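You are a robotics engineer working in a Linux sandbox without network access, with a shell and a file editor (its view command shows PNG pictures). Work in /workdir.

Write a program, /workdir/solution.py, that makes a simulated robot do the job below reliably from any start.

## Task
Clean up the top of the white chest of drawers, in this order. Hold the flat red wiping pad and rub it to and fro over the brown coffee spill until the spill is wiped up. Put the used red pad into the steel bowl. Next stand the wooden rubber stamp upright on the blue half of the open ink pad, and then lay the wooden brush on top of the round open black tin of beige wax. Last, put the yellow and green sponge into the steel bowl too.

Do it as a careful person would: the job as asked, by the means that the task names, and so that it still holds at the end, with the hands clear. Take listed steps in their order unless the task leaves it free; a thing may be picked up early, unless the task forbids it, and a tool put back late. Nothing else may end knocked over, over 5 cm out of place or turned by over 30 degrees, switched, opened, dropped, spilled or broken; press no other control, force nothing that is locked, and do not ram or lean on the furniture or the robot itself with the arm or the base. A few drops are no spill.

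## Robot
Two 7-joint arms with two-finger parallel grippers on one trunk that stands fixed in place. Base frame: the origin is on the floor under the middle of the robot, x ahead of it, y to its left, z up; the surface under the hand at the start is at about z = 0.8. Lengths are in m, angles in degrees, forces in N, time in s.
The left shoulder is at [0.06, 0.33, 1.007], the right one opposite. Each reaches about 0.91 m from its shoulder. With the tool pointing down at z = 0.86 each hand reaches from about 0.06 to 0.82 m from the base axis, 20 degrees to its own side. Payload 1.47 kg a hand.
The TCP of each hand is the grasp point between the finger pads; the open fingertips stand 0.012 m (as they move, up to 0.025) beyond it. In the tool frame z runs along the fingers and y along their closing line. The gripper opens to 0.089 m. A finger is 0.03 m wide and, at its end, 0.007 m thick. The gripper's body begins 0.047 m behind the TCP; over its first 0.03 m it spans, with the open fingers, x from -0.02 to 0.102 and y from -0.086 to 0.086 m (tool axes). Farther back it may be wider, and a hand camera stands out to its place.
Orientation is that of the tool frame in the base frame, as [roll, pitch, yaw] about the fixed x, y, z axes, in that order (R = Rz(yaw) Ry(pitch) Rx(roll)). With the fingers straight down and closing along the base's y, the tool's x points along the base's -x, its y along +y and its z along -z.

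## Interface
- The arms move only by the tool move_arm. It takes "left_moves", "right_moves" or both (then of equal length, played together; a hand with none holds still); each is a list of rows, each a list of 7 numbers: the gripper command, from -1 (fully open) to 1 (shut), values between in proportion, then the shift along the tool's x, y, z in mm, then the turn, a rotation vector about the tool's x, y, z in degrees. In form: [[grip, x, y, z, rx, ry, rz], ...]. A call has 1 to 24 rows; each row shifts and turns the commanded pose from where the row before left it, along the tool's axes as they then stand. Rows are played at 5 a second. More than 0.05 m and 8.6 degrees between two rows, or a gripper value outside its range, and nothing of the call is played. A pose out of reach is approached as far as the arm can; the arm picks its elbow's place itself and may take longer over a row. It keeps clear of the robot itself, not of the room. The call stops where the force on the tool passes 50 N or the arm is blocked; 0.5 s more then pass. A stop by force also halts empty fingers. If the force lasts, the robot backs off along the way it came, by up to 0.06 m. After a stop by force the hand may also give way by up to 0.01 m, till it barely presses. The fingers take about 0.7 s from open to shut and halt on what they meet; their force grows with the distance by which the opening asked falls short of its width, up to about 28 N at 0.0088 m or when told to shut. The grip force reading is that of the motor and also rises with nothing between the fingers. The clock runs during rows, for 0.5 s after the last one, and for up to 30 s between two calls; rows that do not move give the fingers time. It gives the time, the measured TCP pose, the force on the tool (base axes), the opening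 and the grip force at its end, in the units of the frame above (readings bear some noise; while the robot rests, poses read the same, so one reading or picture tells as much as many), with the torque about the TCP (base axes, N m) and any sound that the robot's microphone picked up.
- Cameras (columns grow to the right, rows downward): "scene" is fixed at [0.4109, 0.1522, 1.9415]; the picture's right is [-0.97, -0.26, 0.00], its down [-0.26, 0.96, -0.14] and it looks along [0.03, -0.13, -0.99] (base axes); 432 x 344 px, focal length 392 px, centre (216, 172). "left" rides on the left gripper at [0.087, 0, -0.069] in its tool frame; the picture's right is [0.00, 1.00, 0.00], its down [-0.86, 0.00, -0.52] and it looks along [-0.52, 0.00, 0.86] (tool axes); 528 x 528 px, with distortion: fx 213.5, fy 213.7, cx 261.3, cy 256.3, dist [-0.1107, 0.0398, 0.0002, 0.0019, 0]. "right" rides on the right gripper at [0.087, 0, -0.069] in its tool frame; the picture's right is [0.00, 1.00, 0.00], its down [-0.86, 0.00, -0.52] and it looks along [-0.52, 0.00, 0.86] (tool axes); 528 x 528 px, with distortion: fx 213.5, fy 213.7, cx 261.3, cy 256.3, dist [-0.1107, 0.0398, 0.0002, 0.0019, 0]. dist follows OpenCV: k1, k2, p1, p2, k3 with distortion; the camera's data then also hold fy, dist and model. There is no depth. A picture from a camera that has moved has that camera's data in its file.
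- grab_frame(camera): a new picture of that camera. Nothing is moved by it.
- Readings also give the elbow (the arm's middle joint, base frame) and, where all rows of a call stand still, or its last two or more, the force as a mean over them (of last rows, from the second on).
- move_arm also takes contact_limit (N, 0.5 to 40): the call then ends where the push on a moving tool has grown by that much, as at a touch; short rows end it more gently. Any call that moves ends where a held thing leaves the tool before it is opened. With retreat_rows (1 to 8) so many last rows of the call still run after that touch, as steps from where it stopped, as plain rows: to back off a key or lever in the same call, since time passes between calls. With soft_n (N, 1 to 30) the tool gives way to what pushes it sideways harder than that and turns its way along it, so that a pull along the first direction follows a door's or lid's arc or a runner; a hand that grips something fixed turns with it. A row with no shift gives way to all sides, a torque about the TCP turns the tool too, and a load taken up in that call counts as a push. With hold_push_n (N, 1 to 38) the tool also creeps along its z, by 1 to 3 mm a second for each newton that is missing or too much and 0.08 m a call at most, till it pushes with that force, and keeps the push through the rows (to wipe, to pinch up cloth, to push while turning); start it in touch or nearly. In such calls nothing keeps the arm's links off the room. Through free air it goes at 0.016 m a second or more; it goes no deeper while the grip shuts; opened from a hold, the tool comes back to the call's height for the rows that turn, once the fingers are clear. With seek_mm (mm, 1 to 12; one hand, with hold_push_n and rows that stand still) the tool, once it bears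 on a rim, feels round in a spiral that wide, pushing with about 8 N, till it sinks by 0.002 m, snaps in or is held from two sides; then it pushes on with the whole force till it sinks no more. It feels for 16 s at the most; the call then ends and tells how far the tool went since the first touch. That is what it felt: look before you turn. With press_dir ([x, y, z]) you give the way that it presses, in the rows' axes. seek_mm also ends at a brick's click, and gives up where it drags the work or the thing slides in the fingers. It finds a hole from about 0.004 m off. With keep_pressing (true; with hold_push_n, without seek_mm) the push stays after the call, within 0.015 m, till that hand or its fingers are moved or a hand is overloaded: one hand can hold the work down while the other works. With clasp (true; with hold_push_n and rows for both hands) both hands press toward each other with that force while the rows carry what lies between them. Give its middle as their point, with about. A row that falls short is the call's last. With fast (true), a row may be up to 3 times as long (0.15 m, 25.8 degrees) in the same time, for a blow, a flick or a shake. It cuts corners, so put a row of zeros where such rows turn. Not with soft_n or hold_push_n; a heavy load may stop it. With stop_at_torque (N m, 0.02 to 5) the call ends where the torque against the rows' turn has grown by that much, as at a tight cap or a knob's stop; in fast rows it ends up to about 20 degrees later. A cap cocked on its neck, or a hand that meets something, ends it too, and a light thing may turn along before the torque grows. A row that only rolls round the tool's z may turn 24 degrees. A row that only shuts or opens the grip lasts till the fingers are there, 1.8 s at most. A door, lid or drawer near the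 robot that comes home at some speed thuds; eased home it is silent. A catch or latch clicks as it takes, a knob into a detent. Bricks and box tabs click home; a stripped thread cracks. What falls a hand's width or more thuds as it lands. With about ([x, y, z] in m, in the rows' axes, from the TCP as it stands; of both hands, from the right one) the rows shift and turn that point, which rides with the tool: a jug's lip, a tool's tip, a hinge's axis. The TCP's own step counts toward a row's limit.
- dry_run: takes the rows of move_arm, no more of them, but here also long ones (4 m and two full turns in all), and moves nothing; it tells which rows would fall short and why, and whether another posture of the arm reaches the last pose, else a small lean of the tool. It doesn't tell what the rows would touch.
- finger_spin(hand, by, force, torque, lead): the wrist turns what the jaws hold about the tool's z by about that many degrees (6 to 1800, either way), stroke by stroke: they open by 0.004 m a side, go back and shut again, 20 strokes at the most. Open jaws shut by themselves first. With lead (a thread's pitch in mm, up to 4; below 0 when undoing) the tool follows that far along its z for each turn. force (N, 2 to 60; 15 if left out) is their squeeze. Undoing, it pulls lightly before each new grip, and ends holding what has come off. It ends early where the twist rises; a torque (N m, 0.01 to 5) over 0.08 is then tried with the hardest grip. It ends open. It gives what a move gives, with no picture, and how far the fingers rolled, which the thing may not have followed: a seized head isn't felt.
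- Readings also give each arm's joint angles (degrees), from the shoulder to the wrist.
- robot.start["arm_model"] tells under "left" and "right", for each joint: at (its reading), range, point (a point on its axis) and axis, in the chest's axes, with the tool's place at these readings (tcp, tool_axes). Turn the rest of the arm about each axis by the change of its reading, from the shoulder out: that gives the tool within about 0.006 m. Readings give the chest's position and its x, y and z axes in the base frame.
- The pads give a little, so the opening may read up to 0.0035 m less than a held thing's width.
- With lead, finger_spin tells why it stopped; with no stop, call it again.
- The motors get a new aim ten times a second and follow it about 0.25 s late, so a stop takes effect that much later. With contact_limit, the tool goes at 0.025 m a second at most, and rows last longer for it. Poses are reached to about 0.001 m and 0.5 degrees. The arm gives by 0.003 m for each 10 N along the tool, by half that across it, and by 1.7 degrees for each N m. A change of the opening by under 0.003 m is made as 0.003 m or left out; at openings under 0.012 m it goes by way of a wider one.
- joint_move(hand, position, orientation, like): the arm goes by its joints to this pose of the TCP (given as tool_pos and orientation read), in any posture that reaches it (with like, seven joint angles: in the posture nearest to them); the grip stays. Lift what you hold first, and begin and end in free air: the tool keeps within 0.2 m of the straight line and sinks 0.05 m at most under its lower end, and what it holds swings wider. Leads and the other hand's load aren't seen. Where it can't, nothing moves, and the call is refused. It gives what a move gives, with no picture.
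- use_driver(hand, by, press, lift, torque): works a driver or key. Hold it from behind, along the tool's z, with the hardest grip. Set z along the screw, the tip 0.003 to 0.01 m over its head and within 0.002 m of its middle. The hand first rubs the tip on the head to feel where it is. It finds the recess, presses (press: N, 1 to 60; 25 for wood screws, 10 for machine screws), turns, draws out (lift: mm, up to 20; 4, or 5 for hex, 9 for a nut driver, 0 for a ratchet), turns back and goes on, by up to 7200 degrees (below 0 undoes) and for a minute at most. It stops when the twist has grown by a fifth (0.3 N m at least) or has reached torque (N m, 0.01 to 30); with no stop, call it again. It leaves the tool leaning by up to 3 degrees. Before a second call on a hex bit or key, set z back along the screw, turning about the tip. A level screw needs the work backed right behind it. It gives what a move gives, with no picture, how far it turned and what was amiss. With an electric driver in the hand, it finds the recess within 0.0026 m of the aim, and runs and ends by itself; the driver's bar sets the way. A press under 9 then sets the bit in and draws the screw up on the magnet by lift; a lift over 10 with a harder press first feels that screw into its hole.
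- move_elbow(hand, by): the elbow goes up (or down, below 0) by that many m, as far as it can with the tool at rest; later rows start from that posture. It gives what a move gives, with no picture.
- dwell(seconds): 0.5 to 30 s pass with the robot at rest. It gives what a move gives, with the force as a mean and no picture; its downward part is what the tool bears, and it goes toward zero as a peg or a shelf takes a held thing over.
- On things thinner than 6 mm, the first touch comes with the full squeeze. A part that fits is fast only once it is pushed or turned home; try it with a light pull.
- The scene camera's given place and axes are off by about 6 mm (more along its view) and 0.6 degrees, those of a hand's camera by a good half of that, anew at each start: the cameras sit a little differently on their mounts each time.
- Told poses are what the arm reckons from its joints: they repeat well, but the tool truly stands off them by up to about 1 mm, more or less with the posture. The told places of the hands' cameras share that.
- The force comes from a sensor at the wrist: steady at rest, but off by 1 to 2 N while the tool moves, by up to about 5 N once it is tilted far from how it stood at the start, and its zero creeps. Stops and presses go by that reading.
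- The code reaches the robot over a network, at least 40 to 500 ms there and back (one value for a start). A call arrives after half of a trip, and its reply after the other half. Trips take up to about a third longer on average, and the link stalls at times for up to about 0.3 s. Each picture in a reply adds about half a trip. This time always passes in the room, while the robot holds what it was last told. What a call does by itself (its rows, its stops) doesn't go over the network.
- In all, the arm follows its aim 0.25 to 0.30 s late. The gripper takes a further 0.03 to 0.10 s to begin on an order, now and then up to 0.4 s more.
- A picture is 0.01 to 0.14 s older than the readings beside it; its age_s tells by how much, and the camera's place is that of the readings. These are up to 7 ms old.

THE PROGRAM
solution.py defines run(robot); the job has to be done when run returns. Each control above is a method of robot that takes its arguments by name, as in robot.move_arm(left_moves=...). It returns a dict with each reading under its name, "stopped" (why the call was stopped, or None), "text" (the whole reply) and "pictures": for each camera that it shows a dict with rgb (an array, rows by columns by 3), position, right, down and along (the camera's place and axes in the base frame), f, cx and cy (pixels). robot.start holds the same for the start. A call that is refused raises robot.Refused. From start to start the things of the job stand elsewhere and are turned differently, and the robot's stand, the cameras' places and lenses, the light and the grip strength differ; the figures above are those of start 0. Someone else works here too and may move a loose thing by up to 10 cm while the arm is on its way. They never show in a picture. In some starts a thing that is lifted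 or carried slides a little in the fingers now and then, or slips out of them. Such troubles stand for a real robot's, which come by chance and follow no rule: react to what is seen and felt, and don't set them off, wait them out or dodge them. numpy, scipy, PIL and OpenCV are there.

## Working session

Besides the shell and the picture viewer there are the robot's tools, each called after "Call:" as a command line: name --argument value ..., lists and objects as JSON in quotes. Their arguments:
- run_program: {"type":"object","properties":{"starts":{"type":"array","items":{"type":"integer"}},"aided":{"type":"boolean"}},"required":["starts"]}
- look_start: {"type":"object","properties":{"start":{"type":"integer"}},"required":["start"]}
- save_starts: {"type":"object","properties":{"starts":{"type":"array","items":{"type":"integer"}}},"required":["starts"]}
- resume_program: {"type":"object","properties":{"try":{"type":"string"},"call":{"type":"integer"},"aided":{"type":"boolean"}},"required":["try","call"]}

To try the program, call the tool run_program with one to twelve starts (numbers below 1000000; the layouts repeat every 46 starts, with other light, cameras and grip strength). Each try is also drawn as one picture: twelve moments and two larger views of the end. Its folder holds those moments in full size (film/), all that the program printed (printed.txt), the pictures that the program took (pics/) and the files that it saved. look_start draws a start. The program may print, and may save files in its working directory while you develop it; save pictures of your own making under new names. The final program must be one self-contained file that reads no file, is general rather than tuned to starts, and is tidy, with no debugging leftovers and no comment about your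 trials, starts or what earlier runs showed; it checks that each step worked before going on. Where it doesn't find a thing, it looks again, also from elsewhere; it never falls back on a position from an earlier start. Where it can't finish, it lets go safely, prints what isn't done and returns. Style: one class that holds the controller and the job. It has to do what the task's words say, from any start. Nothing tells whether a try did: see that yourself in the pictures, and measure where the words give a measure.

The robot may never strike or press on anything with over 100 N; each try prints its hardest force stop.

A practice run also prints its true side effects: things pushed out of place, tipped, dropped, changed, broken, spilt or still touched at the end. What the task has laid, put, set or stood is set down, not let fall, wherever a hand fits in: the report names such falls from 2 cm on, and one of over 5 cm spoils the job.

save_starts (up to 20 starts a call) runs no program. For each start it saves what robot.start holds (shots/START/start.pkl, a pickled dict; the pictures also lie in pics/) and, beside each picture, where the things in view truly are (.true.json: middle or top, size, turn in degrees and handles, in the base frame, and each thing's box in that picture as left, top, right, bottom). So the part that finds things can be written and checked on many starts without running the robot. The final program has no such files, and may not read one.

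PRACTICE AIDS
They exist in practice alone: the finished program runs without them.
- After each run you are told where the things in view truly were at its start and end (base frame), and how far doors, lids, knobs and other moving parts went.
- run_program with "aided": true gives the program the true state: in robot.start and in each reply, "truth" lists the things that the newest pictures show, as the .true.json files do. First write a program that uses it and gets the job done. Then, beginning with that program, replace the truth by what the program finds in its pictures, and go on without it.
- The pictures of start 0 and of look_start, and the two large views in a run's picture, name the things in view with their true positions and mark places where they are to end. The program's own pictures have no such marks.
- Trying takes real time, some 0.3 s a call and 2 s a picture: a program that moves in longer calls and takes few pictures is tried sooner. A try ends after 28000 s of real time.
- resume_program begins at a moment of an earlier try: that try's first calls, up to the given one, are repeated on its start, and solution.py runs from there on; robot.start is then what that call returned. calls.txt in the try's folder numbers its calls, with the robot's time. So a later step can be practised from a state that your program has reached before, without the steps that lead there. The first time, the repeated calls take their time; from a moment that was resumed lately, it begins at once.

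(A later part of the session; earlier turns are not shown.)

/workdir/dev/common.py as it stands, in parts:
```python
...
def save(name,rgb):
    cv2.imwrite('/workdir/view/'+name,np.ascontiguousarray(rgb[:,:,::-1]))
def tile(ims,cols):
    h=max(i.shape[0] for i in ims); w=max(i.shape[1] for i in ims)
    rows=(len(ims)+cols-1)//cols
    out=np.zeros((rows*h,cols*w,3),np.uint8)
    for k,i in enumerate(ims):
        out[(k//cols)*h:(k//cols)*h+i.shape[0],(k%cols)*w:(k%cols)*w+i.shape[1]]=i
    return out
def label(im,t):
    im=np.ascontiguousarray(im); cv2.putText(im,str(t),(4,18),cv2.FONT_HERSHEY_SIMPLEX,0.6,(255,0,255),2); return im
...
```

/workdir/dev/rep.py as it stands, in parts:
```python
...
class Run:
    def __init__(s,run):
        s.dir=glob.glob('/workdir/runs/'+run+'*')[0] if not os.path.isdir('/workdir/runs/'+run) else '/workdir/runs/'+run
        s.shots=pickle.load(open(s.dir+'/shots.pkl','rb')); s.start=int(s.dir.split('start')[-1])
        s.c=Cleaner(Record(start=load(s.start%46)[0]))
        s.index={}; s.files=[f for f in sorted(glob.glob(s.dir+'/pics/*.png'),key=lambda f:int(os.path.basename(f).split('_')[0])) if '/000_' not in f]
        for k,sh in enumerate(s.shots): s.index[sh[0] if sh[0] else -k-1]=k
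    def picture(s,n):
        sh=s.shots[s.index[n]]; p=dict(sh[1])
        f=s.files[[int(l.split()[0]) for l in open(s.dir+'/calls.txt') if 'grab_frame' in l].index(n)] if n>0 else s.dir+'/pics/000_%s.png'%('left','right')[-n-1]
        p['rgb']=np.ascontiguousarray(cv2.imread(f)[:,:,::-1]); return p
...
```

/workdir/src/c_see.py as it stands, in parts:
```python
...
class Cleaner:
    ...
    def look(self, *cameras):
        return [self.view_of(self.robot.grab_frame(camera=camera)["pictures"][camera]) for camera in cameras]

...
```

Call:
run_program --starts '[2,3,4,5,8,10]' --aided true

```text
start 2: the program ran to its end; ended at 271 s after 170 calls; force stops 0; side effects: none; picture: runs/014_start2/film.png
truly, at the start (base frame, m): scouring pad middle [0.377, -0.204, 0.805], turned 36.0 degrees; steel bowl middle [0.674, -0.276, 0.848], turned -98.0 degrees; rubber stamp middle [0.338, 0.06, 0.839], turned 163.0 degrees; ink pad middle [0.643, 0.202, 0.807], turned 175.0 degrees; pale wax brush middle [0.564, -0.004, 0.818], turned -18.0 degrees; open tin of shoe wax middle [0.749, 0.011, 0.809], turned 73.0 degrees; sponge middle [0.508, 0.31, 0.816]; proofer spray trigger middle [0.38, -0.351, 0.98], turned to -0.0 degrees (shut 0.0, open 20.0); proofer spray middle [0.38, -0.382, 0.912], turned -90.0 degrees; job card middle [0.38, 0.3, 0.801], turned -85.0 degrees
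truly, at the end (base frame, m): scouring pad middle [0.669, -0.264, 0.83]; steel bowl middle [0.674, -0.276, 0.848], turned -99.0 degrees; rubber stamp middle [0.644, 0.189, 0.853], turned 169.0 degrees; ink pad middle [0.643, 0.202, 0.807], turned 175.0 degrees; pale wax brush middle [0.733, 0.013, 0.836], turned -161.0 degrees; open tin of shoe wax middle [0.75, 0.01, 0.809], turned 73.0 degrees; sponge middle [0.677, -0.292, 0.838], turned -130.0 degrees; proofer spray middle [0.38, -0.382, 0.912], turned -90.0 degrees; measuring jug middle [0.585, 0.44, 0.872], turned 0.0 degrees; job card middle [0.38, 0.3, 0.801], turned -85.0 degrees; navy shoelace middle [0.422, 0.477, 0.802]; dial middle [0.66, 0.3, 0.848], turned to 0.0 degrees (shut 0.0, open 355.0); kitchen timer middle [0.66, 0.3, 0.817], turned -90.0 degrees
truly, parts that move: proofer spray trigger turns from 0 (shut) to 20 (open) degrees: -0 at the start, -0 to -0 on the way, -0 at the end; dial turns from 0 (shut) to 355 (open) degrees: 0 at the start, 0 to 0 on the way, 0 at the end; top right supply chest drawer slides from 0 (shut) to 393 (open) mm: 0 at the start, 0 to 0 on the way, 0 at the end; ink pad lid turns from 0 (shut) to 180 (open) degrees: 180 at the start, 180 to 180 on the way, 180 at the end; top left supply chest drawer slides from 0 (shut) to 393 (open) mm: 0 at the start, 0 to 0 on the way, 0 at the end; hot tap turns from 0 (shut) to 85 (open) degrees: 0 at the start, 0 to 0 on the way, 0 at the end
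Trouble: can't see the tin
Trouble: can't see the tin
All done.

start 3: the program ran to its end; ended at 401 s after 292 calls; force stops 0; side effects: none; picture: runs/014_start3/film.png
truly, at the start (base frame, m): scouring pad middle [0.362, -0.188, 0.805], turned 2.0 degrees; steel bowl middle [0.601, -0.352, 0.848], turned -166.0 degrees; rubber stamp middle [0.361, 0.086, 0.839], turned 146.0 degrees; ink pad middle [0.646, 0.169, 0.807], turned -134.0 degrees; pale wax brush middle [0.577, 0.02, 0.818], turned -38.0 degrees; open tin of shoe wax middle [0.752, -0.011, 0.809], turned 158.0 degrees; sponge middle [0.483, 0.141, 0.816]; proofer spray trigger middle [0.38, -0.351, 0.98], turned to -0.0 degrees (shut 0.0, open 20.0); proofer spray middle [0.38, -0.382, 0.912], turned -90.0 degrees; job card middle [0.38, 0.3, 0.801], turned -85.0 degrees
truly, at the end (base frame, m): scouring pad middle [0.603, -0.36, 0.823]; steel bowl middle [0.601, -0.352, 0.848], turned -166.0 degrees; rubber stamp middle [0.652, 0.169, 0.853], turned -130.0 degrees; ink pad middle [0.646, 0.169, 0.807], turned -134.0 degrees; pale wax brush middle [0.627, -0.088, 0.818], turned -60.0 degrees; open tin of shoe wax middle [0.752, -0.011, 0.809], turned 158.0 degrees; sponge middle [0.603, -0.354, 0.836], turned 16.0 degrees; proofer spray middle [0.38, -0.382, 0.912], turned -90.0 degrees; measuring jug middle [0.585, 0.44, 0.872], turned 0.0 degrees; job card middle [0.38, 0.3, 0.801], turned -85.0 degrees; navy shoelace middle [0.423, 0.477, 0.802]; dial middle [0.66, 0.3, 0.848], turned to 0.0 degrees (shut 0.0, open 355.0); kitchen timer middle [0.66, 0.3, 0.817], turned -90.0 degrees
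truly, parts that move: proofer spray trigger turns from 0 (shut) to 20 (open) degrees: -0 at the start, -0 to -0 on the way, -0 at the end; dial turns from 0 (shut) to 355 (open) degrees: 0 at the start, 0 to 0 on the way, 0 at the end; top right supply chest drawer slides from 0 (shut) to 393 (open) mm: 0 at the start, 0 to 0 on the way, 0 at the end; second right supply chest drawer slides from 0 (shut) to 393 (open) mm: 0 at the start, 0 to 0 on the way, 0 at the end; ink pad lid turns from 0 (shut) to 180 (open) degrees: 180 at the start, 180 to 180 on the way, 180 at the end; top left supply chest drawer slides from 0 (shut) to 393 (open) mm: 0 at the start, 0 to 0 on the way, 0 at the end; second left supply chest drawer slides from 0 (shut) to 393 (open) mm: 0 at the start, 0 to 0 on the way, 0 at the end
Trouble: can't see the tin
Trouble: can't see the tin
Trouble: can't see the tin
Trouble: can't see the tin
Trouble: can't see the tin
Trouble: can't see the tin
Trouble: can't see the tin
Trouble: can't see the tin
Not done: the brush isn't at the tin

start 4: the program ran to its end; ended at 262 s after 158 calls; force stops 0; side effects: none; picture: runs/014_start4/film.png
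truly, at the start (base frame, m): scouring pad middle [0.339, -0.01, 0.805], turned -82.0 degrees; steel bowl middle [0.666, -0.317, 0.848], turned -128.0 degrees; rubber stamp middle [0.481, 0.121, 0.839], turned 36.0 degrees; ink pad middle [0.484, 0.238, 0.807], turned -46.0 degrees; pale wax brush middle [0.59, -0.016, 0.818], turned 157.0 degrees; open tin of shoe wax middle [0.717, 0.073, 0.809], turned 106.0 degrees; sponge middle [0.673, 0.211, 0.816]; proofer spray trigger middle [0.38, -0.351, 0.98], turned to -0.0 degrees (shut 0.0, open 20.0); job card middle [0.38, 0.3, 0.801], turned -85.0 degrees; proofer spray middle [0.38, -0.382, 0.912], turned -90.0 degrees; ink pad lid middle [0.537, 0.289, 0.802], turned to 180.0 degrees (shut 0.0, open 180.0); cream cleaner middle [0.626, -0.136, 1.513], turned -91.0 degrees; dial middle [0.66, 0.3, 0.848], turned to 0.0 degrees (shut 0.0, open 355.0); measuring jug middle [0.585, 0.44, 0.872], turned 0.0 degrees
truly, at the end (base frame, m): scouring pad middle [0.668, -0.328, 0.825]; steel bowl middle [0.666, -0.317, 0.848], turned -128.0 degrees; rubber stamp middle [0.484, 0.237, 0.853], turned 133.0 degrees; ink pad middle [0.484, 0.238, 0.807], turned -46.0 degrees; pale wax brush middle [0.71, 0.078, 0.836], turned 130.0 degrees; open tin of shoe wax middle [0.717, 0.073, 0.809], turned 106.0 degrees; sponge middle [0.656, -0.315, 0.837], turned -17.0 degrees; proofer spray trigger middle [0.38, -0.351, 0.98], turned to -0.0 degrees (shut 0.0, open 20.0); proofer spray middle [0.38, -0.382, 0.912], turned -90.0 degrees; measuring jug middle [0.585, 0.44, 0.872], turned 0.0 degrees; job card middle [0.38, 0.3, 0.801], turned -85.0 degrees; ink pad lid middle [0.537, 0.289, 0.802], turned to 180.0 degrees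 (shut 0.0, open 180.0); navy shoelace middle [0.423, 0.477, 0.802]; dial middle [0.66, 0.3, 0.848], turned to 0.0 degrees (shut 0.0, open 355.0); kitchen timer middle [0.66, 0.3, 0.817], turned -90.0 degrees
truly, parts that move: proofer spray trigger turns from 0 (shut) to 20 (open) degrees: -0 at the start, -0 to -0 on the way, -0 at the end; ink pad lid turns from 0 (shut) to 180 (open) degrees: 180 at the start, 180 to 180 on the way, 180 at the end; dial turns from 0 (shut) to 355 (open) degrees: 0 at the start, 0 to 0 on the way, 0 at the end; top left supply chest drawer slides from 0 (shut) to 393 (open) mm: 0 at the start, 0 to 0 on the way, 0 at the end; top right supply chest drawer slides from 0 (shut) to 393 (open) mm: 0 at the start, 0 to 0 on the way, 0 at the end
All done.

start 5: the program ran to its end; ended at 401 s after 251 calls; force stops 0; side effects: none; picture: runs/014_start5/film.png
truly, at the start (base frame, m): scouring pad middle [0.449, -0.247, 0.805], turned 111.0 degrees; steel bowl middle [0.709, -0.36, 0.848], turned -155.0 degrees; rubber stamp middle [0.364, 0.2, 0.839], turned -89.0 degrees; ink pad middle [0.787, 0.142, 0.807], turned 174.0 degrees; pale wax brush middle [0.65, -0.119, 0.818], turned 48.0 degrees; open tin of shoe wax middle [0.783, -0.005, 0.809], turned -106.0 degrees; sponge middle [0.569, 0.24, 0.816]; proofer spray trigger middle [0.43, -0.401, 0.98], turned to -0.0 degrees (shut 0.0, open 20.0); job card middle [0.43, 0.25, 0.801], turned -85.0 degrees; proofer spray middle [0.43, -0.432, 0.912], turned -90.0 degrees; navy shoelace middle [0.473, 0.427, 0.802]; measuring jug middle [0.635, 0.39, 0.872], turned 0.0 degrees
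truly, at the end (base frame, m): scouring pad middle [0.707, -0.353, 0.821]; steel bowl middle [0.709, -0.36, 0.848], turned -155.0 degrees; rubber stamp middle [0.785, 0.14, 0.853], turned 1.0 degrees; ink pad middle [0.787, 0.142, 0.807], turned 174.0 degrees; pale wax brush middle [0.767, -0.009, 0.836], turned 29.0 degrees; open tin of shoe wax middle [0.783, -0.005, 0.809], turned -106.0 degrees; sponge middle [0.714, -0.358, 0.837], turned 148.0 degrees; proofer spray middle [0.43, -0.432, 0.912], turned -90.0 degrees; job card middle [0.43, 0.25, 0.801], turned -85.0 degrees; measuring jug middle [0.635, 0.39, 0.872], turned 0.0 degrees; navy shoelace middle [0.473, 0.427, 0.802]; dial middle [0.71, 0.25, 0.848], turned to 0.0 degrees (shut 0.0, open 355.0)
truly, parts that move: proofer spray trigger turns from 0 (shut) to 20 (open) degrees: -0 at the start, -0 to -0 on the way, -0 at the end; dial turns from 0 (shut) to 355 (open) degrees: 0 at the start, 0 to 0 on the way, 0 at the end; ink pad lid turns from 0 (shut) to 180 (open) degrees: 180 at the start, 180 to 180 on the way, 180 at the end; top left supply chest drawer slides from 0 (shut) to 393 (open) mm: 0 at the start, 0 to 0 on the way, 0 at the end; second left supply chest drawer slides from 0 (shut) to 393 (open) mm: 0 at the start, 0 to 0 on the way, 0 at the end; top right supply chest drawer slides from 0 (shut) to 393 (open) mm: 0 at the start, 0 to 0 on the way, 0 at the end
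Trouble: can't see the tin
Trouble: can't find the tin
Trouble: can't find the tin
Trouble: can't find the tin
Trouble: can't find the tin
Trouble: can't find the tin
Trouble: can't find the tin
Not done: the brush isn't at the tin

start 8: the program ran to its end; ended at 215 s after 131 calls; force stops 0; side effects: scouring pad was let fall 4 cm into its place; picture: runs/014_start8/film.png
truly, at the start (base frame, m): scouring pad middle [0.378, -0.125, 0.805], turned -8.0 degrees; steel bowl middle [0.6, -0.27, 0.848], turned -90.0 degrees; rubber stamp middle [0.478, 0.169, 0.839], turned -87.0 degrees; ink pad middle [0.716, 0.118, 0.807], turned 41.0 degrees; pale wax brush middle [0.763, -0.168, 0.818], turned 18.0 degrees; open tin of shoe wax middle [0.663, -0.023, 0.809], turned 110.0 degrees; sponge middle [0.494, 0.277, 0.816]; proofer spray trigger middle [0.38, -0.351, 0.98], turned to -0.0 degrees (shut 0.0, open 20.0); job card middle [0.38, 0.3, 0.801], turned -85.0 degrees; proofer spray middle [0.38, -0.382, 0.912], turned -90.0 degrees; cream cleaner middle [0.626, -0.136, 1.513], turned -91.0 degrees; dial middle [0.66, 0.3, 0.848], turned to 0.0 degrees (shut 0.0, open 355.0); ink pad lid middle [0.668, 0.173, 0.802], turned to 180.0 degrees (shut 0.0, open 180.0)
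truly, at the end (base frame, m): scouring pad middle [0.606, -0.282, 0.828]; steel bowl middle [0.6, -0.27, 0.848], turned -90.0 degrees; rubber stamp middle [0.721, 0.117, 0.853], turned -140.0 degrees; ink pad middle [0.716, 0.117, 0.807], turned 41.0 degrees; pale wax brush middle [0.662, -0.02, 0.836], turned 20.0 degrees; open tin of shoe wax middle [0.664, -0.024, 0.809], turned 109.0 degrees; sponge middle [0.602, -0.257, 0.838], turned -44.0 degrees; proofer spray middle [0.38, -0.382, 0.912], turned -90.0 degrees; measuring jug middle [0.585, 0.44, 0.872], turned 0.0 degrees; job card middle [0.38, 0.3, 0.801], turned -85.0 degrees; navy shoelace middle [0.423, 0.477, 0.802]; dial middle [0.66, 0.3, 0.848], turned to 0.0 degrees (shut 0.0, open 355.0); kitchen timer middle [0.66, 0.3, 0.817], turned -90.0 degrees
truly, parts that move: proofer spray trigger turns from 0 (shut) to 20 (open) degrees: -0 at the start, -0 to -0 on the way, -0 at the end; dial turns from 0 (shut) to 355 (open) degrees: 0 at the start, 0 to 0 on the way, 0 at the end; ink pad lid turns from 0 (shut) to 180 (open) degrees: 180 at the start, 180 to 180 on the way, 180 at the end; top right supply chest drawer slides from 0 (shut) to 393 (open) mm: 0 at the start, 0 to 0 on the way, 0 at the end; second right supply chest drawer slides from 0 (shut) to 393 (open) mm: 0 at the start, 0 to 0 on the way, 0 at the end; top left supply chest drawer slides from 0 (shut) to 393 (open) mm: 0 at the start, 0 to 0 on the way, 0 at the end; second left supply chest drawer slides from 0 (shut) to 393 (open) mm: 0 at the start, 0 to 0 on the way, 0 at the end
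Trouble: the stamp slipped out of the fingers
All done.

start 10: the program ran to its end; ended at 552 s after 347 calls; force stops 0; side effects: sponge is still touched; scouring pad was dropped, not set down; scouring pad was let fall 6 cm into its place; picture: runs/014_start10/film.png
truly, at the start (base frame, m): scouring pad middle [0.353, -0.181, 0.805], turned -96.0 degrees; steel bowl middle [0.592, -0.358, 0.848], turned -68.0 degrees; rubber stamp middle [0.543, 0.166, 0.839], turned 154.0 degrees; ink pad middle [0.547, 0.068, 0.807], turned 163.0 degrees; pale wax brush middle [0.579, -0.131, 0.818], turned -125.0 degrees; open tin of shoe wax middle [0.731, -0.11, 0.809], turned 180.0 degrees; sponge middle [0.728, 0.12, 0.816]; proofer spray trigger middle [0.38, -0.401, 0.98], turned to -0.0 degrees (shut 0.0, open 20.0); proofer spray middle [0.38, -0.432, 0.912], turned -90.0 degrees; job card middle [0.38, 0.25, 0.801], turned -85.0 degrees; ink pad lid middle [0.525, -0.001, 0.802], turned to 180.0 degrees (shut 0.0, open 180.0); dial middle [0.66, 0.25, 0.848], turned to 0.0 degrees (shut 0.0, open 355.0); measuring jug middle [0.585, 0.39, 0.872], turned 0.0 degrees; kitchen timer middle [0.66, 0.25, 0.817], turned -90.0 degrees; top right supply chest drawer middle [0.471, -0.237, 0.68], slid to 0.0 (shut 0.0, open 0.393)
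truly, at the end (base frame, m): scouring pad middle [0.578, -0.355, 0.848]; steel bowl middle [0.592, -0.358, 0.848], turned -68.0 degrees; rubber stamp middle [0.557, 0.091, 0.853], turned 161.0 degrees; ink pad middle [0.56, 0.09, 0.807], turned 163.0 degrees; pale wax brush middle [0.726, -0.111, 0.836], turned 30.0 degrees; open tin of shoe wax middle [0.731, -0.11, 0.809], turned 180.0 degrees; sponge middle [0.395, -0.323, 1.122], turned -165.0 degrees; proofer spray middle [0.38, -0.432, 0.912], turned -90.0 degrees; measuring jug middle [0.585, 0.39, 0.872], turned 0.0 degrees; job card middle [0.38, 0.25, 0.801], turned -85.0 degrees; navy shoelace middle [0.423, 0.427, 0.802]; dial middle [0.66, 0.25, 0.848], turned to 0.0 degrees (shut 0.0, open 355.0); kitchen timer middle [0.66, 0.25, 0.817], turned -90.0 degrees
truly, parts that move: proofer spray trigger turns from 0 (shut) to 20 (open) degrees: -0 at the start, -0 to -0 on the way, -0 at the end; ink pad lid turns from 0 (shut) to 180 (open) degrees: 180 at the start, 180 to 180 on the way, 180 at the end; dial turns from 0 (shut) to 355 (open) degrees: 0 at the start, 0 to 0 on the way, 0 at the end; top right supply chest drawer slides from 0 (shut) to 393 (open) mm: 0 at the start, 0 to 0 on the way, 0 at the end; hot tap turns from 0 (shut) to 85 (open) degrees: 0 at the start, 0 to 0 on the way, 0 at the end; tap spout turns from 0 (shut) to 60 (open) degrees: 0 at the start, 0 to 0 on the way, 0 at the end; top left supply chest drawer slides from 0 (shut) to 393 (open) mm: 0 at the start, 0 to 0 on the way, 0 at the end
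Trouble: can't see the tin
Trouble: can't see the tin
Trouble: the brush isn't where it was
Trouble: the brush isn't where it was
Trouble: the brush isn't where it was
Trouble: the brush isn't where it was
Trouble: the brush isn't where it was
Trouble: the sponge slipped out of the fingers
Trouble: no way to get at the sponge
Trouble: the sponge isn't where it was
Trouble: the sponge isn't where it was
Trouble: the sponge isn't where it was
Trouble: the sponge isn't where it was
Not done: the brush isn't at the tin; the sponge isn't at the bowl
```

```bash
cd /workdir && grep -v "^\S* \S*    \. " runs/014_start2/log.txt | cut -c1-190 | head -90
```

```text
[4 7s]   see 4 bow q0.43 e6 | bot q0.65 e11! | tim q0.70 e5 | jug q0.73 e19! | car q0.86 e3 | pad q0.90 e4 a0 | sta q0.86 e3 a-0 | bru q0.86 e1 a0 | spo q0.86 e4 | ink q0.80 e5 a-1 | tin q0.
[4 7s] top 0.29 -0.454 spill (np.int64(3096), array([0.459, 0.001]))
[4 7s] SURVEY
[6 7s]   see 2 bow q0.44 e8 | pad q0.90 e4 a1 | sta q0.90 e5 a-1 | bru q0.95 e4 a1 | spo q0.88 e5 | ink q0.92 e5 a0 | tin q0.79 e11! cpu0.2
[6 7s]   done: []
[6 7s] PICK pad right [  0.407  -0.179   0.821 -53.      0.     -3.   ] -> [ 0.677 -0.267  0.858 30.    -0.     0.   ]
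[11 16s]   see 2 bow q0.40 e8 | pad q0.95 e3 a1 | sta - | bru q0.94 e4 a0 | spo q0.99 e3 | ink q1.00 e2 a0 | tin q0.92 e6 cpu0.3
[16 27s] STROKE [ 0.458  0.08   0.83  -0.    -0.     0.   ] [ 0.458 -0.02 ] covers 774 of 774
[26 48s]   see 2 bow - | sta - | bru q0.85 e6 a0 | spo q0.97 e7 | ink q0.93 e6 a-0 | tin q0.77 e6 cpu0.2
[29 52s]   residue 0 known 1.0
[32 58s]   see 2 bow - | sta q0.92 e5 a-1 | bru q0.80 e5 a0 | spo q1.00 e3 | ink q1.00 e2 a0 | tin q0.76 e10! cpu0.3
[32 58s] SIGHT bowl
[35 60s]   see 2 bow q0.46 e6 | sta q0.90 e5 a-2 | bru q0.93 e5 a-0 | spo q0.99 e4 | ink q1.00 e3 a-1 | tin q0.85 e7 cpu0.2
[36 63s] LOWER pad [ 0.675 -0.27   0.858 15.    -0.     0.   ]
[42 74s] SURVEY
[45 78s]   see 2 bow q0.47 e8 | pad - | sta q0.91 e5 a-2 | bru q0.96 e4 a1 | spo q0.90 e5 | ink q0.93 e6 a1 | tin q0.82 e10! cpu0.2
[45 78s]   done: ['pad']
[45 78s] PICK stamp left [  0.338   0.065   0.858 330.      0.      0.   ] -> [  0.644   0.208   0.872 -15.25   -0.      0.   ]
[50 85s]   see 2 bow q0.48 e8 | sta q0.97 e2 a2 | bru q0.98 e8 a2 | spo q0.95 e14! | ink q0.95 e11! a-2 | tin q0.99 e15! cpu0.2
[57 96s]   see 2 bow q0.48 e8 | bru q0.95 e6 a-3 | spo q0.94 e15! | ink q0.83 e2 a-1 | tin q0.86 e14! cpu0.2
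[57 96s] LOWER stamp [  0.645   0.203   0.872 -20.25   -0.      0.   ]
[61 103s] SURVEY
[64 107s]   see 2 bow q0.47 e8 | sta q0.78 e6 a8 | bru q0.95 e5 a2 | spo q0.86 e6 | ink q0.86 e5 a2 | tin q0.77 e12! cpu0.4
[64 107s]   done: ['pad', 'stamp']
[64 107s] PICK brush right [ 0.563 -0.015  0.832 74.    40.     0.   ] -> [  0.731   0.009   0.853  79.096  39.122 -14.238]
[69 115s]   see 2 bow - | sta q0.89 e8 a2 | bru q0.92 e2 a0 | spo q0.88 e12! | ink q0.92 e9 a0 | tin q0.96 e6 cpu0.3
[76 125s]   see 2 bow - | sta q0.95 e9 a-1 | spo q1.00 e3 | ink q0.94 e9 a0 | tin - cpu0.2
[76 125s] SIGHT tin
[79 128s]   see 2 bow - | sta q0.92 e8 a1 | spo q0.78 e7 | ink q0.92 e7 a0 | tin - cpu0.2
[80 128s]   see 1 bow - | sta q0.96 e8 a1 | spo - | ink q0.95 e8 a0 | tin - cpu0.1
[81 128s]   see 1 bow - | sta q0.88 e5 a2 | spo q0.99 e3 | ink q0.96 e4 a-0 | tin - cpu0.1
[81 128s] TROUBLE can't see the tin ['advance', 'bring', 'put', 'sight', 'sight']
[84 132s]   see 2 bow - | sta q0.88 e10! a0 | spo q0.99 e3 | ink q0.93 e12! a0 | tin q0.96 e9 cpu0.2
[84 132s] LOWER brush [ 0.615 -0.071  0.832 30.    40.     0.   ]
[88 139s] SURVEY
[91 143s]   see 2 bow q0.46 e10! | sta q0.76 e6 a8 | bru q0.96 e6 a-0 | spo q0.87 e6 | ink q0.86 e5 a0 | tin q0.77 e11! cpu0.4
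[91 143s]   done: ['pad', 'stamp']
[91 143s] PICK brush left [ 0.618 -0.067  0.832 29.5   40.     0.   ] -> [  0.731   0.032   0.853 -79.096  39.122  14.238]
[95 149s]   see 2 bow q0.49 e12! | sta q0.96 e5 a-0 | bru q0.94 e2 a0 | spo - | ink q0.91 e5 a-0 | tin q0.89 e6 cpu0.3
[102 161s]   see 2 bow q0.47 e8 | sta q0.95 e12! a-4 | spo q0.94 e15! | ink q0.85 e13! a4 | tin - cpu0.2
[102 161s] SIGHT tin
[105 164s]   see 2 bow q0.46 e10! | sta - | spo q0.95 e15! | ink - | tin - cpu0.3
[106 164s]   see 1 bow - | sta - | spo - | ink - | tin - cpu0.1
[107 164s]   see 1 bow q0.37 e8 | sta - | spo - | ink - | tin - cpu0.1
[107 164s] TROUBLE can't see the tin ['advance', 'bring', 'put', 'sight', 'sight']
[110 167s]   see 2 bow q0.46 e8 | sta - | spo - | ink - | tin - cpu0.2
[113 169s]   see 2 bow q0.45 e10! | sta - | spo - | ink - | tin - cpu0.2
[113 169s] LOWER brush [  0.621  -0.051   0.832 -60.     40.      0.   ]
[117 177s] SURVEY
[125 194s]   see 2 bow q0.46 e10! | sta q0.75 e9 a-6 | bru q0.95 e6 a1 | spo q0.85 e8 | ink q0.84 e8 a1 | tin q0.77 e12! cpu0.4
[125 194s]   done: ['pad', 'stamp']
[125 194s] PICK brush left [  0.627  -0.047   0.832 300.     40.      0.   ] -> [  0.732   0.033   0.853 -79.096  39.122  14.238]
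[128 199s]   see 2 bow q0.49 e10! | sta - | bru q0.93 e3 a1 | spo q0.95 e14! | ink - | tin q0.88 e5 cpu0.2
[135 210s]   see 2 bow q0.48 e8 | sta q0.94 e13! a-8 | spo q0.95 e14! | ink q0.82 e14! a4 | tin - cpu0.2
[135 210s] SIGHT tin
[138 213s]   see 2 bow q0.45 e8 | sta - | spo q0.95 e14! | ink - | tin q0.61 e16! cpu0.3
[139 215s] LOWER brush [  0.723   0.026   0.853 -79.096  39.122  14.238]
[143 222s] SURVEY
[146 226s]   see 2 bow q0.46 e8 | sta q0.77 e7 a8 | bru q0.73 e7 a-1 | spo q0.82 e8 | ink q0.86 e6 a1 | tin - cpu0.4
[146 226s]   done: ['pad', 'stamp', 'brush']
[146 226s] PICK sponge right [ 0.504  0.312  0.832 52.    40.     0.   ] -> [ 0.689 -0.269  0.869 45.    10.    -0.   ]
[150 235s]   see 2 bow q0.41 e9 | sta q0.99 e2 a-1 | bru q0.61 e8 a-3 | spo q0.96 e3 | ink q0.99 e2 a0 | tin - cpu0.2
[158 252s]   see 2 bow - | sta q0.98 e3 a-2 | bru q0.68 e8 a-3 | ink q0.99 e4 a-0 | tin - cpu0.2
[158 252s] SIGHT bowl
[161 255s]   see 2 bow q0.46 e7 | sta q0.98 e3 a-3 | bru q0.64 e7 a-3 | ink q0.98 e4 a0 | tin - cpu0.2
[162 258s] LOWER sponge [ 0.689 -0.271  0.865 45.    10.     0.   ]
[166 265s] SURVEY
[170 271s]   see 2 bow q0.47 e8 | sta q0.78 e8 a11 | bru q0.73 e8 a0 | spo - | ink q0.85 e5 a0 | tin - cpu0.4
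[170 271s]   done: ['pad', 'stamp', 'brush', 'sponge']
[170 271s] END
```

```bash
cd /workdir/dev && cat > v.py <<'EOF'
"""usage: v.py RUN cols scale call_nos...  -> view/m.png of raw pictures by call number"""
import sys,glob,os
from common import *
run=glob.glob('/workdir/runs/'+sys.argv[1])[0]; cols=int(sys.argv[2]); sc=float(sys.argv[3])
files=[f for f in sorted(glob.glob(run+'/pics/*.png'),key=lambda f:int(os.path.basename(f).split('_')[0])) if '/000_' not in f]
calls=[int(l.split()[0]) for l in open(run+'/calls.txt') if 'grab_frame' in l]
ims=[]
for a in sys.argv[4:]:
    n=int(a)
    if n not in calls: print('no picture at',n); continue
    f=files[calls.index(n)]
    ims.append(label(cv2.resize(cv2.imread(f)[:,:,::-1],None,fx=sc,fy=sc,interpolation=cv2.INTER_AREA if sc<1 else cv2.INTER_CUBIC),f'{n} '+os.path.basename(f)[:-4].split('_')[1]))
save('m.png',tile(ims,cols))
EOF
python3 v.py 014_start2 4 0.8 75 76 78 79 101 102 104 105 134 135 137 138
```

```text
(no output)
```

View /workdir/view/m.png

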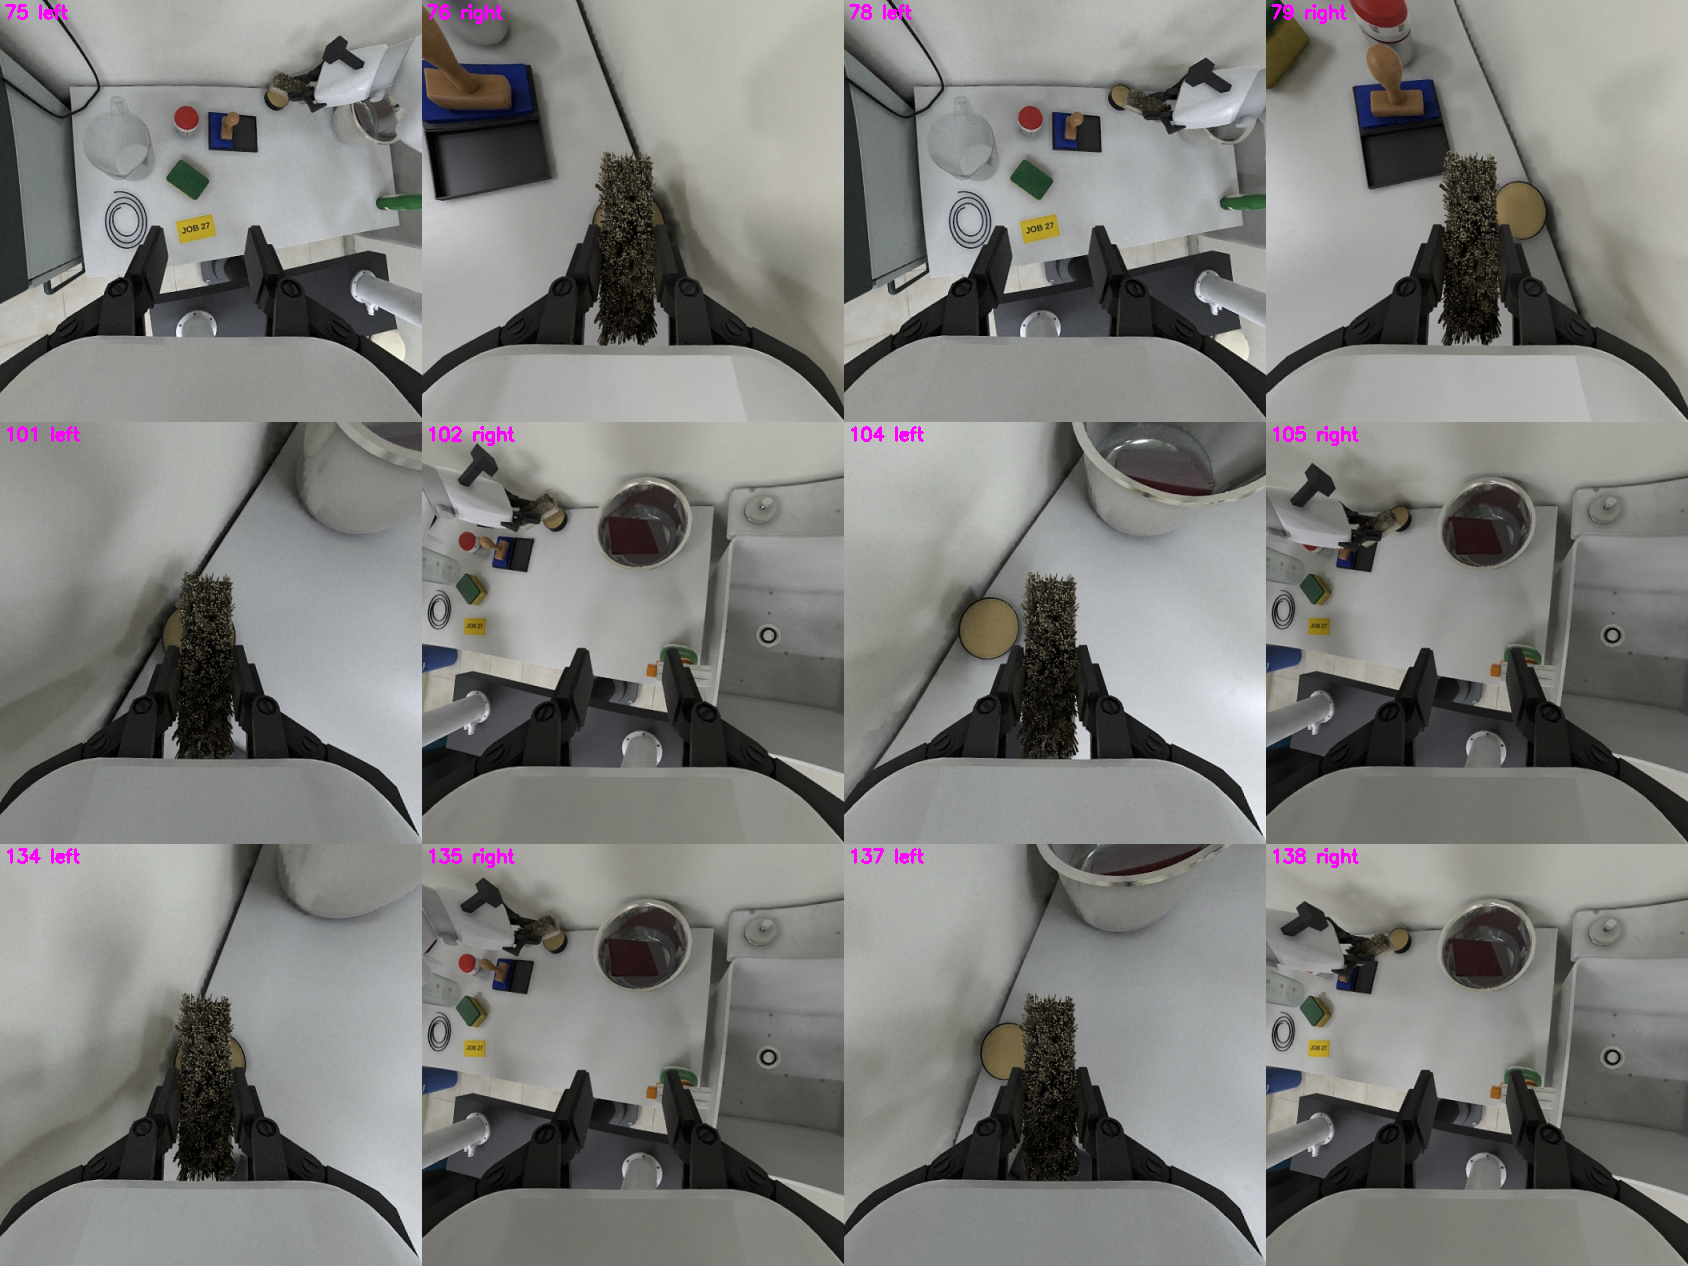

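```bash
cd /workdir && cat runs/014_start10/log.txt | cut -c1-170 | sed -n 1,75p
```

```text
[1 4s]    . joint_move left 
[2 7s]    . joint_move right 
[4 7s]   see 4 bow q0.46 e2 | bot q0.62 e8 | tim q0.65 e5 | jug - | car q0.85 e2 | pad q0.87 e3 a-1 | sta q0.75 e1 a1 | bru q0.80 e3 a-0 | spo q0.80 e2 | ink q0.84 e4 a-2
[4 7s] top 0.292 -0.51 spill (np.int64(2508), array([ 0.461, -0.048]))
[4 7s] SURVEY
[6 7s]   see 2 bow q0.42 e4 | pad q0.84 e1 a2 | sta q0.76 e6 a-18 | bru q0.71 e3 a-2 | spo q0.83 e3 | ink q0.70 e5 a6 | tin q0.84 e1 cpu0.4
[6 7s]   done: []
[6 7s] SHOVE ink pad
[9 13s]   see 2 bow - | pad q0.78 e7 a-1 | sta q0.96 e4 a-0 | bru q0.91 e8 a1 | spo q0.93 e7 | ink q0.93 e4 a0 | tin - cpu0.3
[11 16s]    . right 6 {'contact_limit': 2.5} [ 0.535 -0.007  0.825] F [0.1 0.3 0.7] gap 0.0 18.0  the row's line, as far along as the tool got
[12 17s]    . right 2 {'hold_push_n': 6} [ 0.535 -0.007  0.824] F [-1.8 -1.   6.6] gap 0.0 18.2 
[13 19s]    . right 5 {'hold_push_n': 6} [0.548 0.014 0.824] F [-1.5 -1.7  6.7] gap 0.0 18.0 
[14 21s]   shoved [0.012 0.021 0.   ]
[14 21s] SURVEY
[17 24s]   see 2 bow q0.41 e4 | pad q0.83 e4 a-1 | sta q0.77 e5 a-16 | bru q0.70 e3 a-2 | spo q0.83 e3 | ink q0.72 e2 a2 | tin q0.83 e2 cpu0.4
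[17 24s]   done: []
[17 24s] PICK pad right [  0.347  -0.213   0.821 353.      0.      3.   ] -> [ 0.59  -0.364  0.858 -0.    -0.     0.   ]
[20 28s]   see 2 bow - | pad q0.91 e5 a-1 | sta q0.97 e3 a0 | bru q0.88 e8 a1 | spo q0.93 e7 | ink q0.98 e5 a0 | tin q0.89 e8 cpu0.3
[22 33s]    . right 13 {'contact_limit': 3} [ 0.351 -0.221  0.815] F [-0.7 -0.4  1.8] gap 0.0888 0.5  the row's line, as far along as the tool got
[23 34s]    . right 2 {'hold_push_n': 4} [ 0.351 -0.221  0.815] F [-1.7 -0.1  4.7] gap 0.0893 1.9 
[24 38s]    . right 3 {'hold_push_n': 4} [ 0.352 -0.22   0.829] F [0.7 2.  4.6] gap 0.0067 18.3 
[25 40s] STROKE [ 0.498 -0.073  0.83  60.    -0.     0.   ] [ 0.446 -0.043] covers 651 of 651
[28 48s]    . right 2 {'hold_push_n': 6} [ 0.498 -0.074  0.836] F [ 0.8 -0.3  1.2] gap 0.0065 18.2 
[29 51s]    . right 9 {'hold_push_n': 6} [ 0.496 -0.07   0.829] F [-1.9  0.8  4.2] gap 0.0067 18.0 
[30 53s]    . right 8 {'hold_push_n': 6} [ 0.498 -0.072  0.828] F [-2.8  1.2  5.8] gap 0.0067 18.2 
[31 55s]    . right 8 {'hold_push_n': 6} [ 0.499 -0.073  0.829] F [-1.9  1.4  5.1] gap 0.0067 18.3 
[34 57s]   see 2 bow - | sta q0.97 e3 a0 | bru q0.88 e8 a0 | spo q0.93 e5 | ink q0.94 e1 a0 | tin q0.59 e11! cpu0.3
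[34 57s]   residue 0 known 1.0
[37 63s]   see 2 bow - | sta q0.97 e4 a0 | bru q0.80 e3 a-4 | spo q0.93 e5 | ink q0.98 e5 a0 | tin q0.90 e9 cpu0.2
[37 63s] SIGHT bowl
[40 65s]   see 2 bow q0.46 e8 | sta q0.98 e3 a-3 | bru q0.94 e11! a-0 | spo q0.93 e5 | ink q0.98 e5 a0 | tin q0.89 e7 cpu0.2
[41 68s] LOWER pad [ 0.601 -0.355  0.858 60.    -0.     0.   ]
[43 73s]    . right 14 {'contact_limit': 4} [ 0.6   -0.355  0.858] F [ 0.3 -0.6  0.7] gap 0.0065 17.9 
[44 75s]    . right 1 {} [ 0.6   -0.355  0.858] F [ 0.1 -0.3  0.4] gap 0.0888 0.4 
[47 78s] SURVEY
[50 82s]   see 2 bow q0.44 e4 | pad - | sta q0.79 e4 a-14 | bru q0.70 e1 a-4 | spo q0.84 e3 | ink q0.72 e2 a2 | tin q0.85 e1 cpu0.3
[50 82s]   done: ['pad']
[50 82s] PICK stamp left [  0.543   0.162   0.858 330.      0.      0.   ] -> [ 0.56   0.092  0.872 -5.    -0.     0.   ]
[53 86s]   see 2 bow q0.44 e13! | sta q0.91 e1 a0 | bru q0.90 e8 a-1 | spo q0.84 e6 | ink q0.86 e2 a-2 | tin q0.92 e5 cpu0.3
[55 91s]    . left 10 {'contact_limit': 2.5} [0.544 0.166 0.857] F [-0.1  0.   0. ] gap 0.0641 0.1 
[56 92s]    . left 1 {} [0.544 0.166 0.857] F [0.  0.3 0.2] gap 0.0307 23.8 
[60 95s]   see 2 bow q0.44 e13! | bru q0.73 e4 a-10 | spo q0.95 e7 | ink q0.86 e2 a-2 | tin q0.88 e4 cpu0.2
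[60 95s] LOWER stamp [  0.558   0.092   0.872 -22.75   -0.      0.   ]
[61 97s]    . left 1 {} [0.559 0.092 0.908] F [ 0.   0.1 -0.7] gap 0.0307 24.3 
[62 99s]    . left 9 {'contact_limit': 2.5} [0.558 0.091 0.871] F [0.  0.  0.5] gap 0.0307 23.8  the row's line, as far along as the tool got
[63 100s]    . left 1 {} [0.558 0.091 0.871] F [ 0.2  0.  -0.1] gap 0.0564 0.0 
[64 102s] SURVEY
[67 106s]   see 2 bow q0.46 e4 | sta q0.82 e3 a-7 | bru q0.69 e3 a-5 | spo q0.84 e4 | ink q0.70 e1 a-7 | tin q0.86 e1 cpu0.3
[67 106s]   done: ['pad', 'stamp']
[67 106s] PICK brush right [  0.57   -0.122   0.832 320.     28.      0.   ] -> [ 0.724 -0.123  0.85  60.    28.     0.   ]
[71 111s]   see 2 bow - | sta q0.91 e3 a-4 | bru q0.84 e3 a1 | spo q0.94 e1 | ink q0.94 e3 a-4 | tin q0.94 e3 cpu0.3
[73 116s]    . right 10 {'contact_limit': 2.5} [ 0.564 -0.124  0.832] F [ 0.1 -0.5  0.7] gap 0.0636 0.0 
[74 117s]    . right 1 {} [ 0.564 -0.124  0.833] F [ 0.  -0.2  0.7] gap 0.036 23.8 
[79 126s]   see 2 bow - | sta q0.92 e2 a-6 | spo q0.97 e1 | ink q0.92 e2 a-4 | tin - cpu0.2
[79 126s] SIGHT tin
[82 129s]   see 2 bow - | sta q0.95 e2 a-1 | spo q0.97 e2 | ink q0.91 e2 a-1 | tin q0.58 e33! cpu0.2
[85 131s]   see 2 bow - | sta q0.93 e2 a-1 | spo q0.96 e1 | ink q0.95 e1 a-2 | tin - cpu0.2
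[85 131s] SIGHT tin
[88 133s]   see 2 bow - | sta q0.97 e1 a0 | spo q0.96 e2 | ink q0.94 e0 a-2 | tin - cpu0.2
[89 133s]   see 1 bow - | sta q0.99 e1 a-2 | spo - | ink q0.94 e1 a-1 | tin - cpu0.1
[90 133s]   see 1 bow q0.40 e28! | sta q0.86 e14! a-1 | spo q0.96 e16! | ink q0.96 e13! a0 | tin - cpu0.1
[90 133s] TROUBLE can't see the tin ['advance', 'bring', 'put', 'sight', 'sight']
[93 138s]   see 2 bow q0.44 e10! | sta q0.92 e2 a-7 | spo q0.92 e6 | ink q0.94 e5 a-1 | tin q0.91 e7 cpu0.2
[93 138s] LOWER brush [ 0.375 -0.24   0.832 30.    28.     0.   ]
[94 139s]    . right 1 {} [ 0.368 -0.244  0.868] F [-0.4  0.1 -0.3] gap 0.036 23.7 
[95 142s]    . right 9 {'contact_limit': 2.5} [ 0.375 -0.239  0.831] F [-0.2  0.2 -0.4] gap 0.036 23.8  the row's line, as far along as the tool got
[96 143s]    . right 1 {} [ 0.375 -0.239  0.831] F [-0.3  0.1  0.2] gap 0.0499 0.1 
[97 145s] SURVEY
[99 149s]    . joint_move right 
[101 149s]   see 2 bow q0.45 e4 | sta q0.82 e2 a-7 | bru q0.55 e6 a0 | spo q0.85 e3 | ink q0.70 e2 a-2 | tin q0.84 e2 cpu0.3
[101 149s]   done: ['pad', 'stamp']
[101 149s] PICK brush right [ 0.377 -0.245  0.831 30.25  15.     0.   ] -> [ 0.724 -0.125  0.849 60.    15.     0.   ]
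[104 154s]   see 2 bow - | sta q0.93 e3 a-7 | bru q0.82 e5 a-0 | spo q0.93 e6 | ink q0.94 e5 a-1 | tin q0.90 e7 cpu0.2
[106 158s]    . right 9 {'contact_limit': 2.5} [ 0.381 -0.241  0.832] F [0.  0.1 0.3] gap 0.0641 0.1 
[107 160s]    . right 1 {} [ 0.381 -0.241  0.832] F [-0.3  0.1  0.2] gap 0.036 24.3 
```

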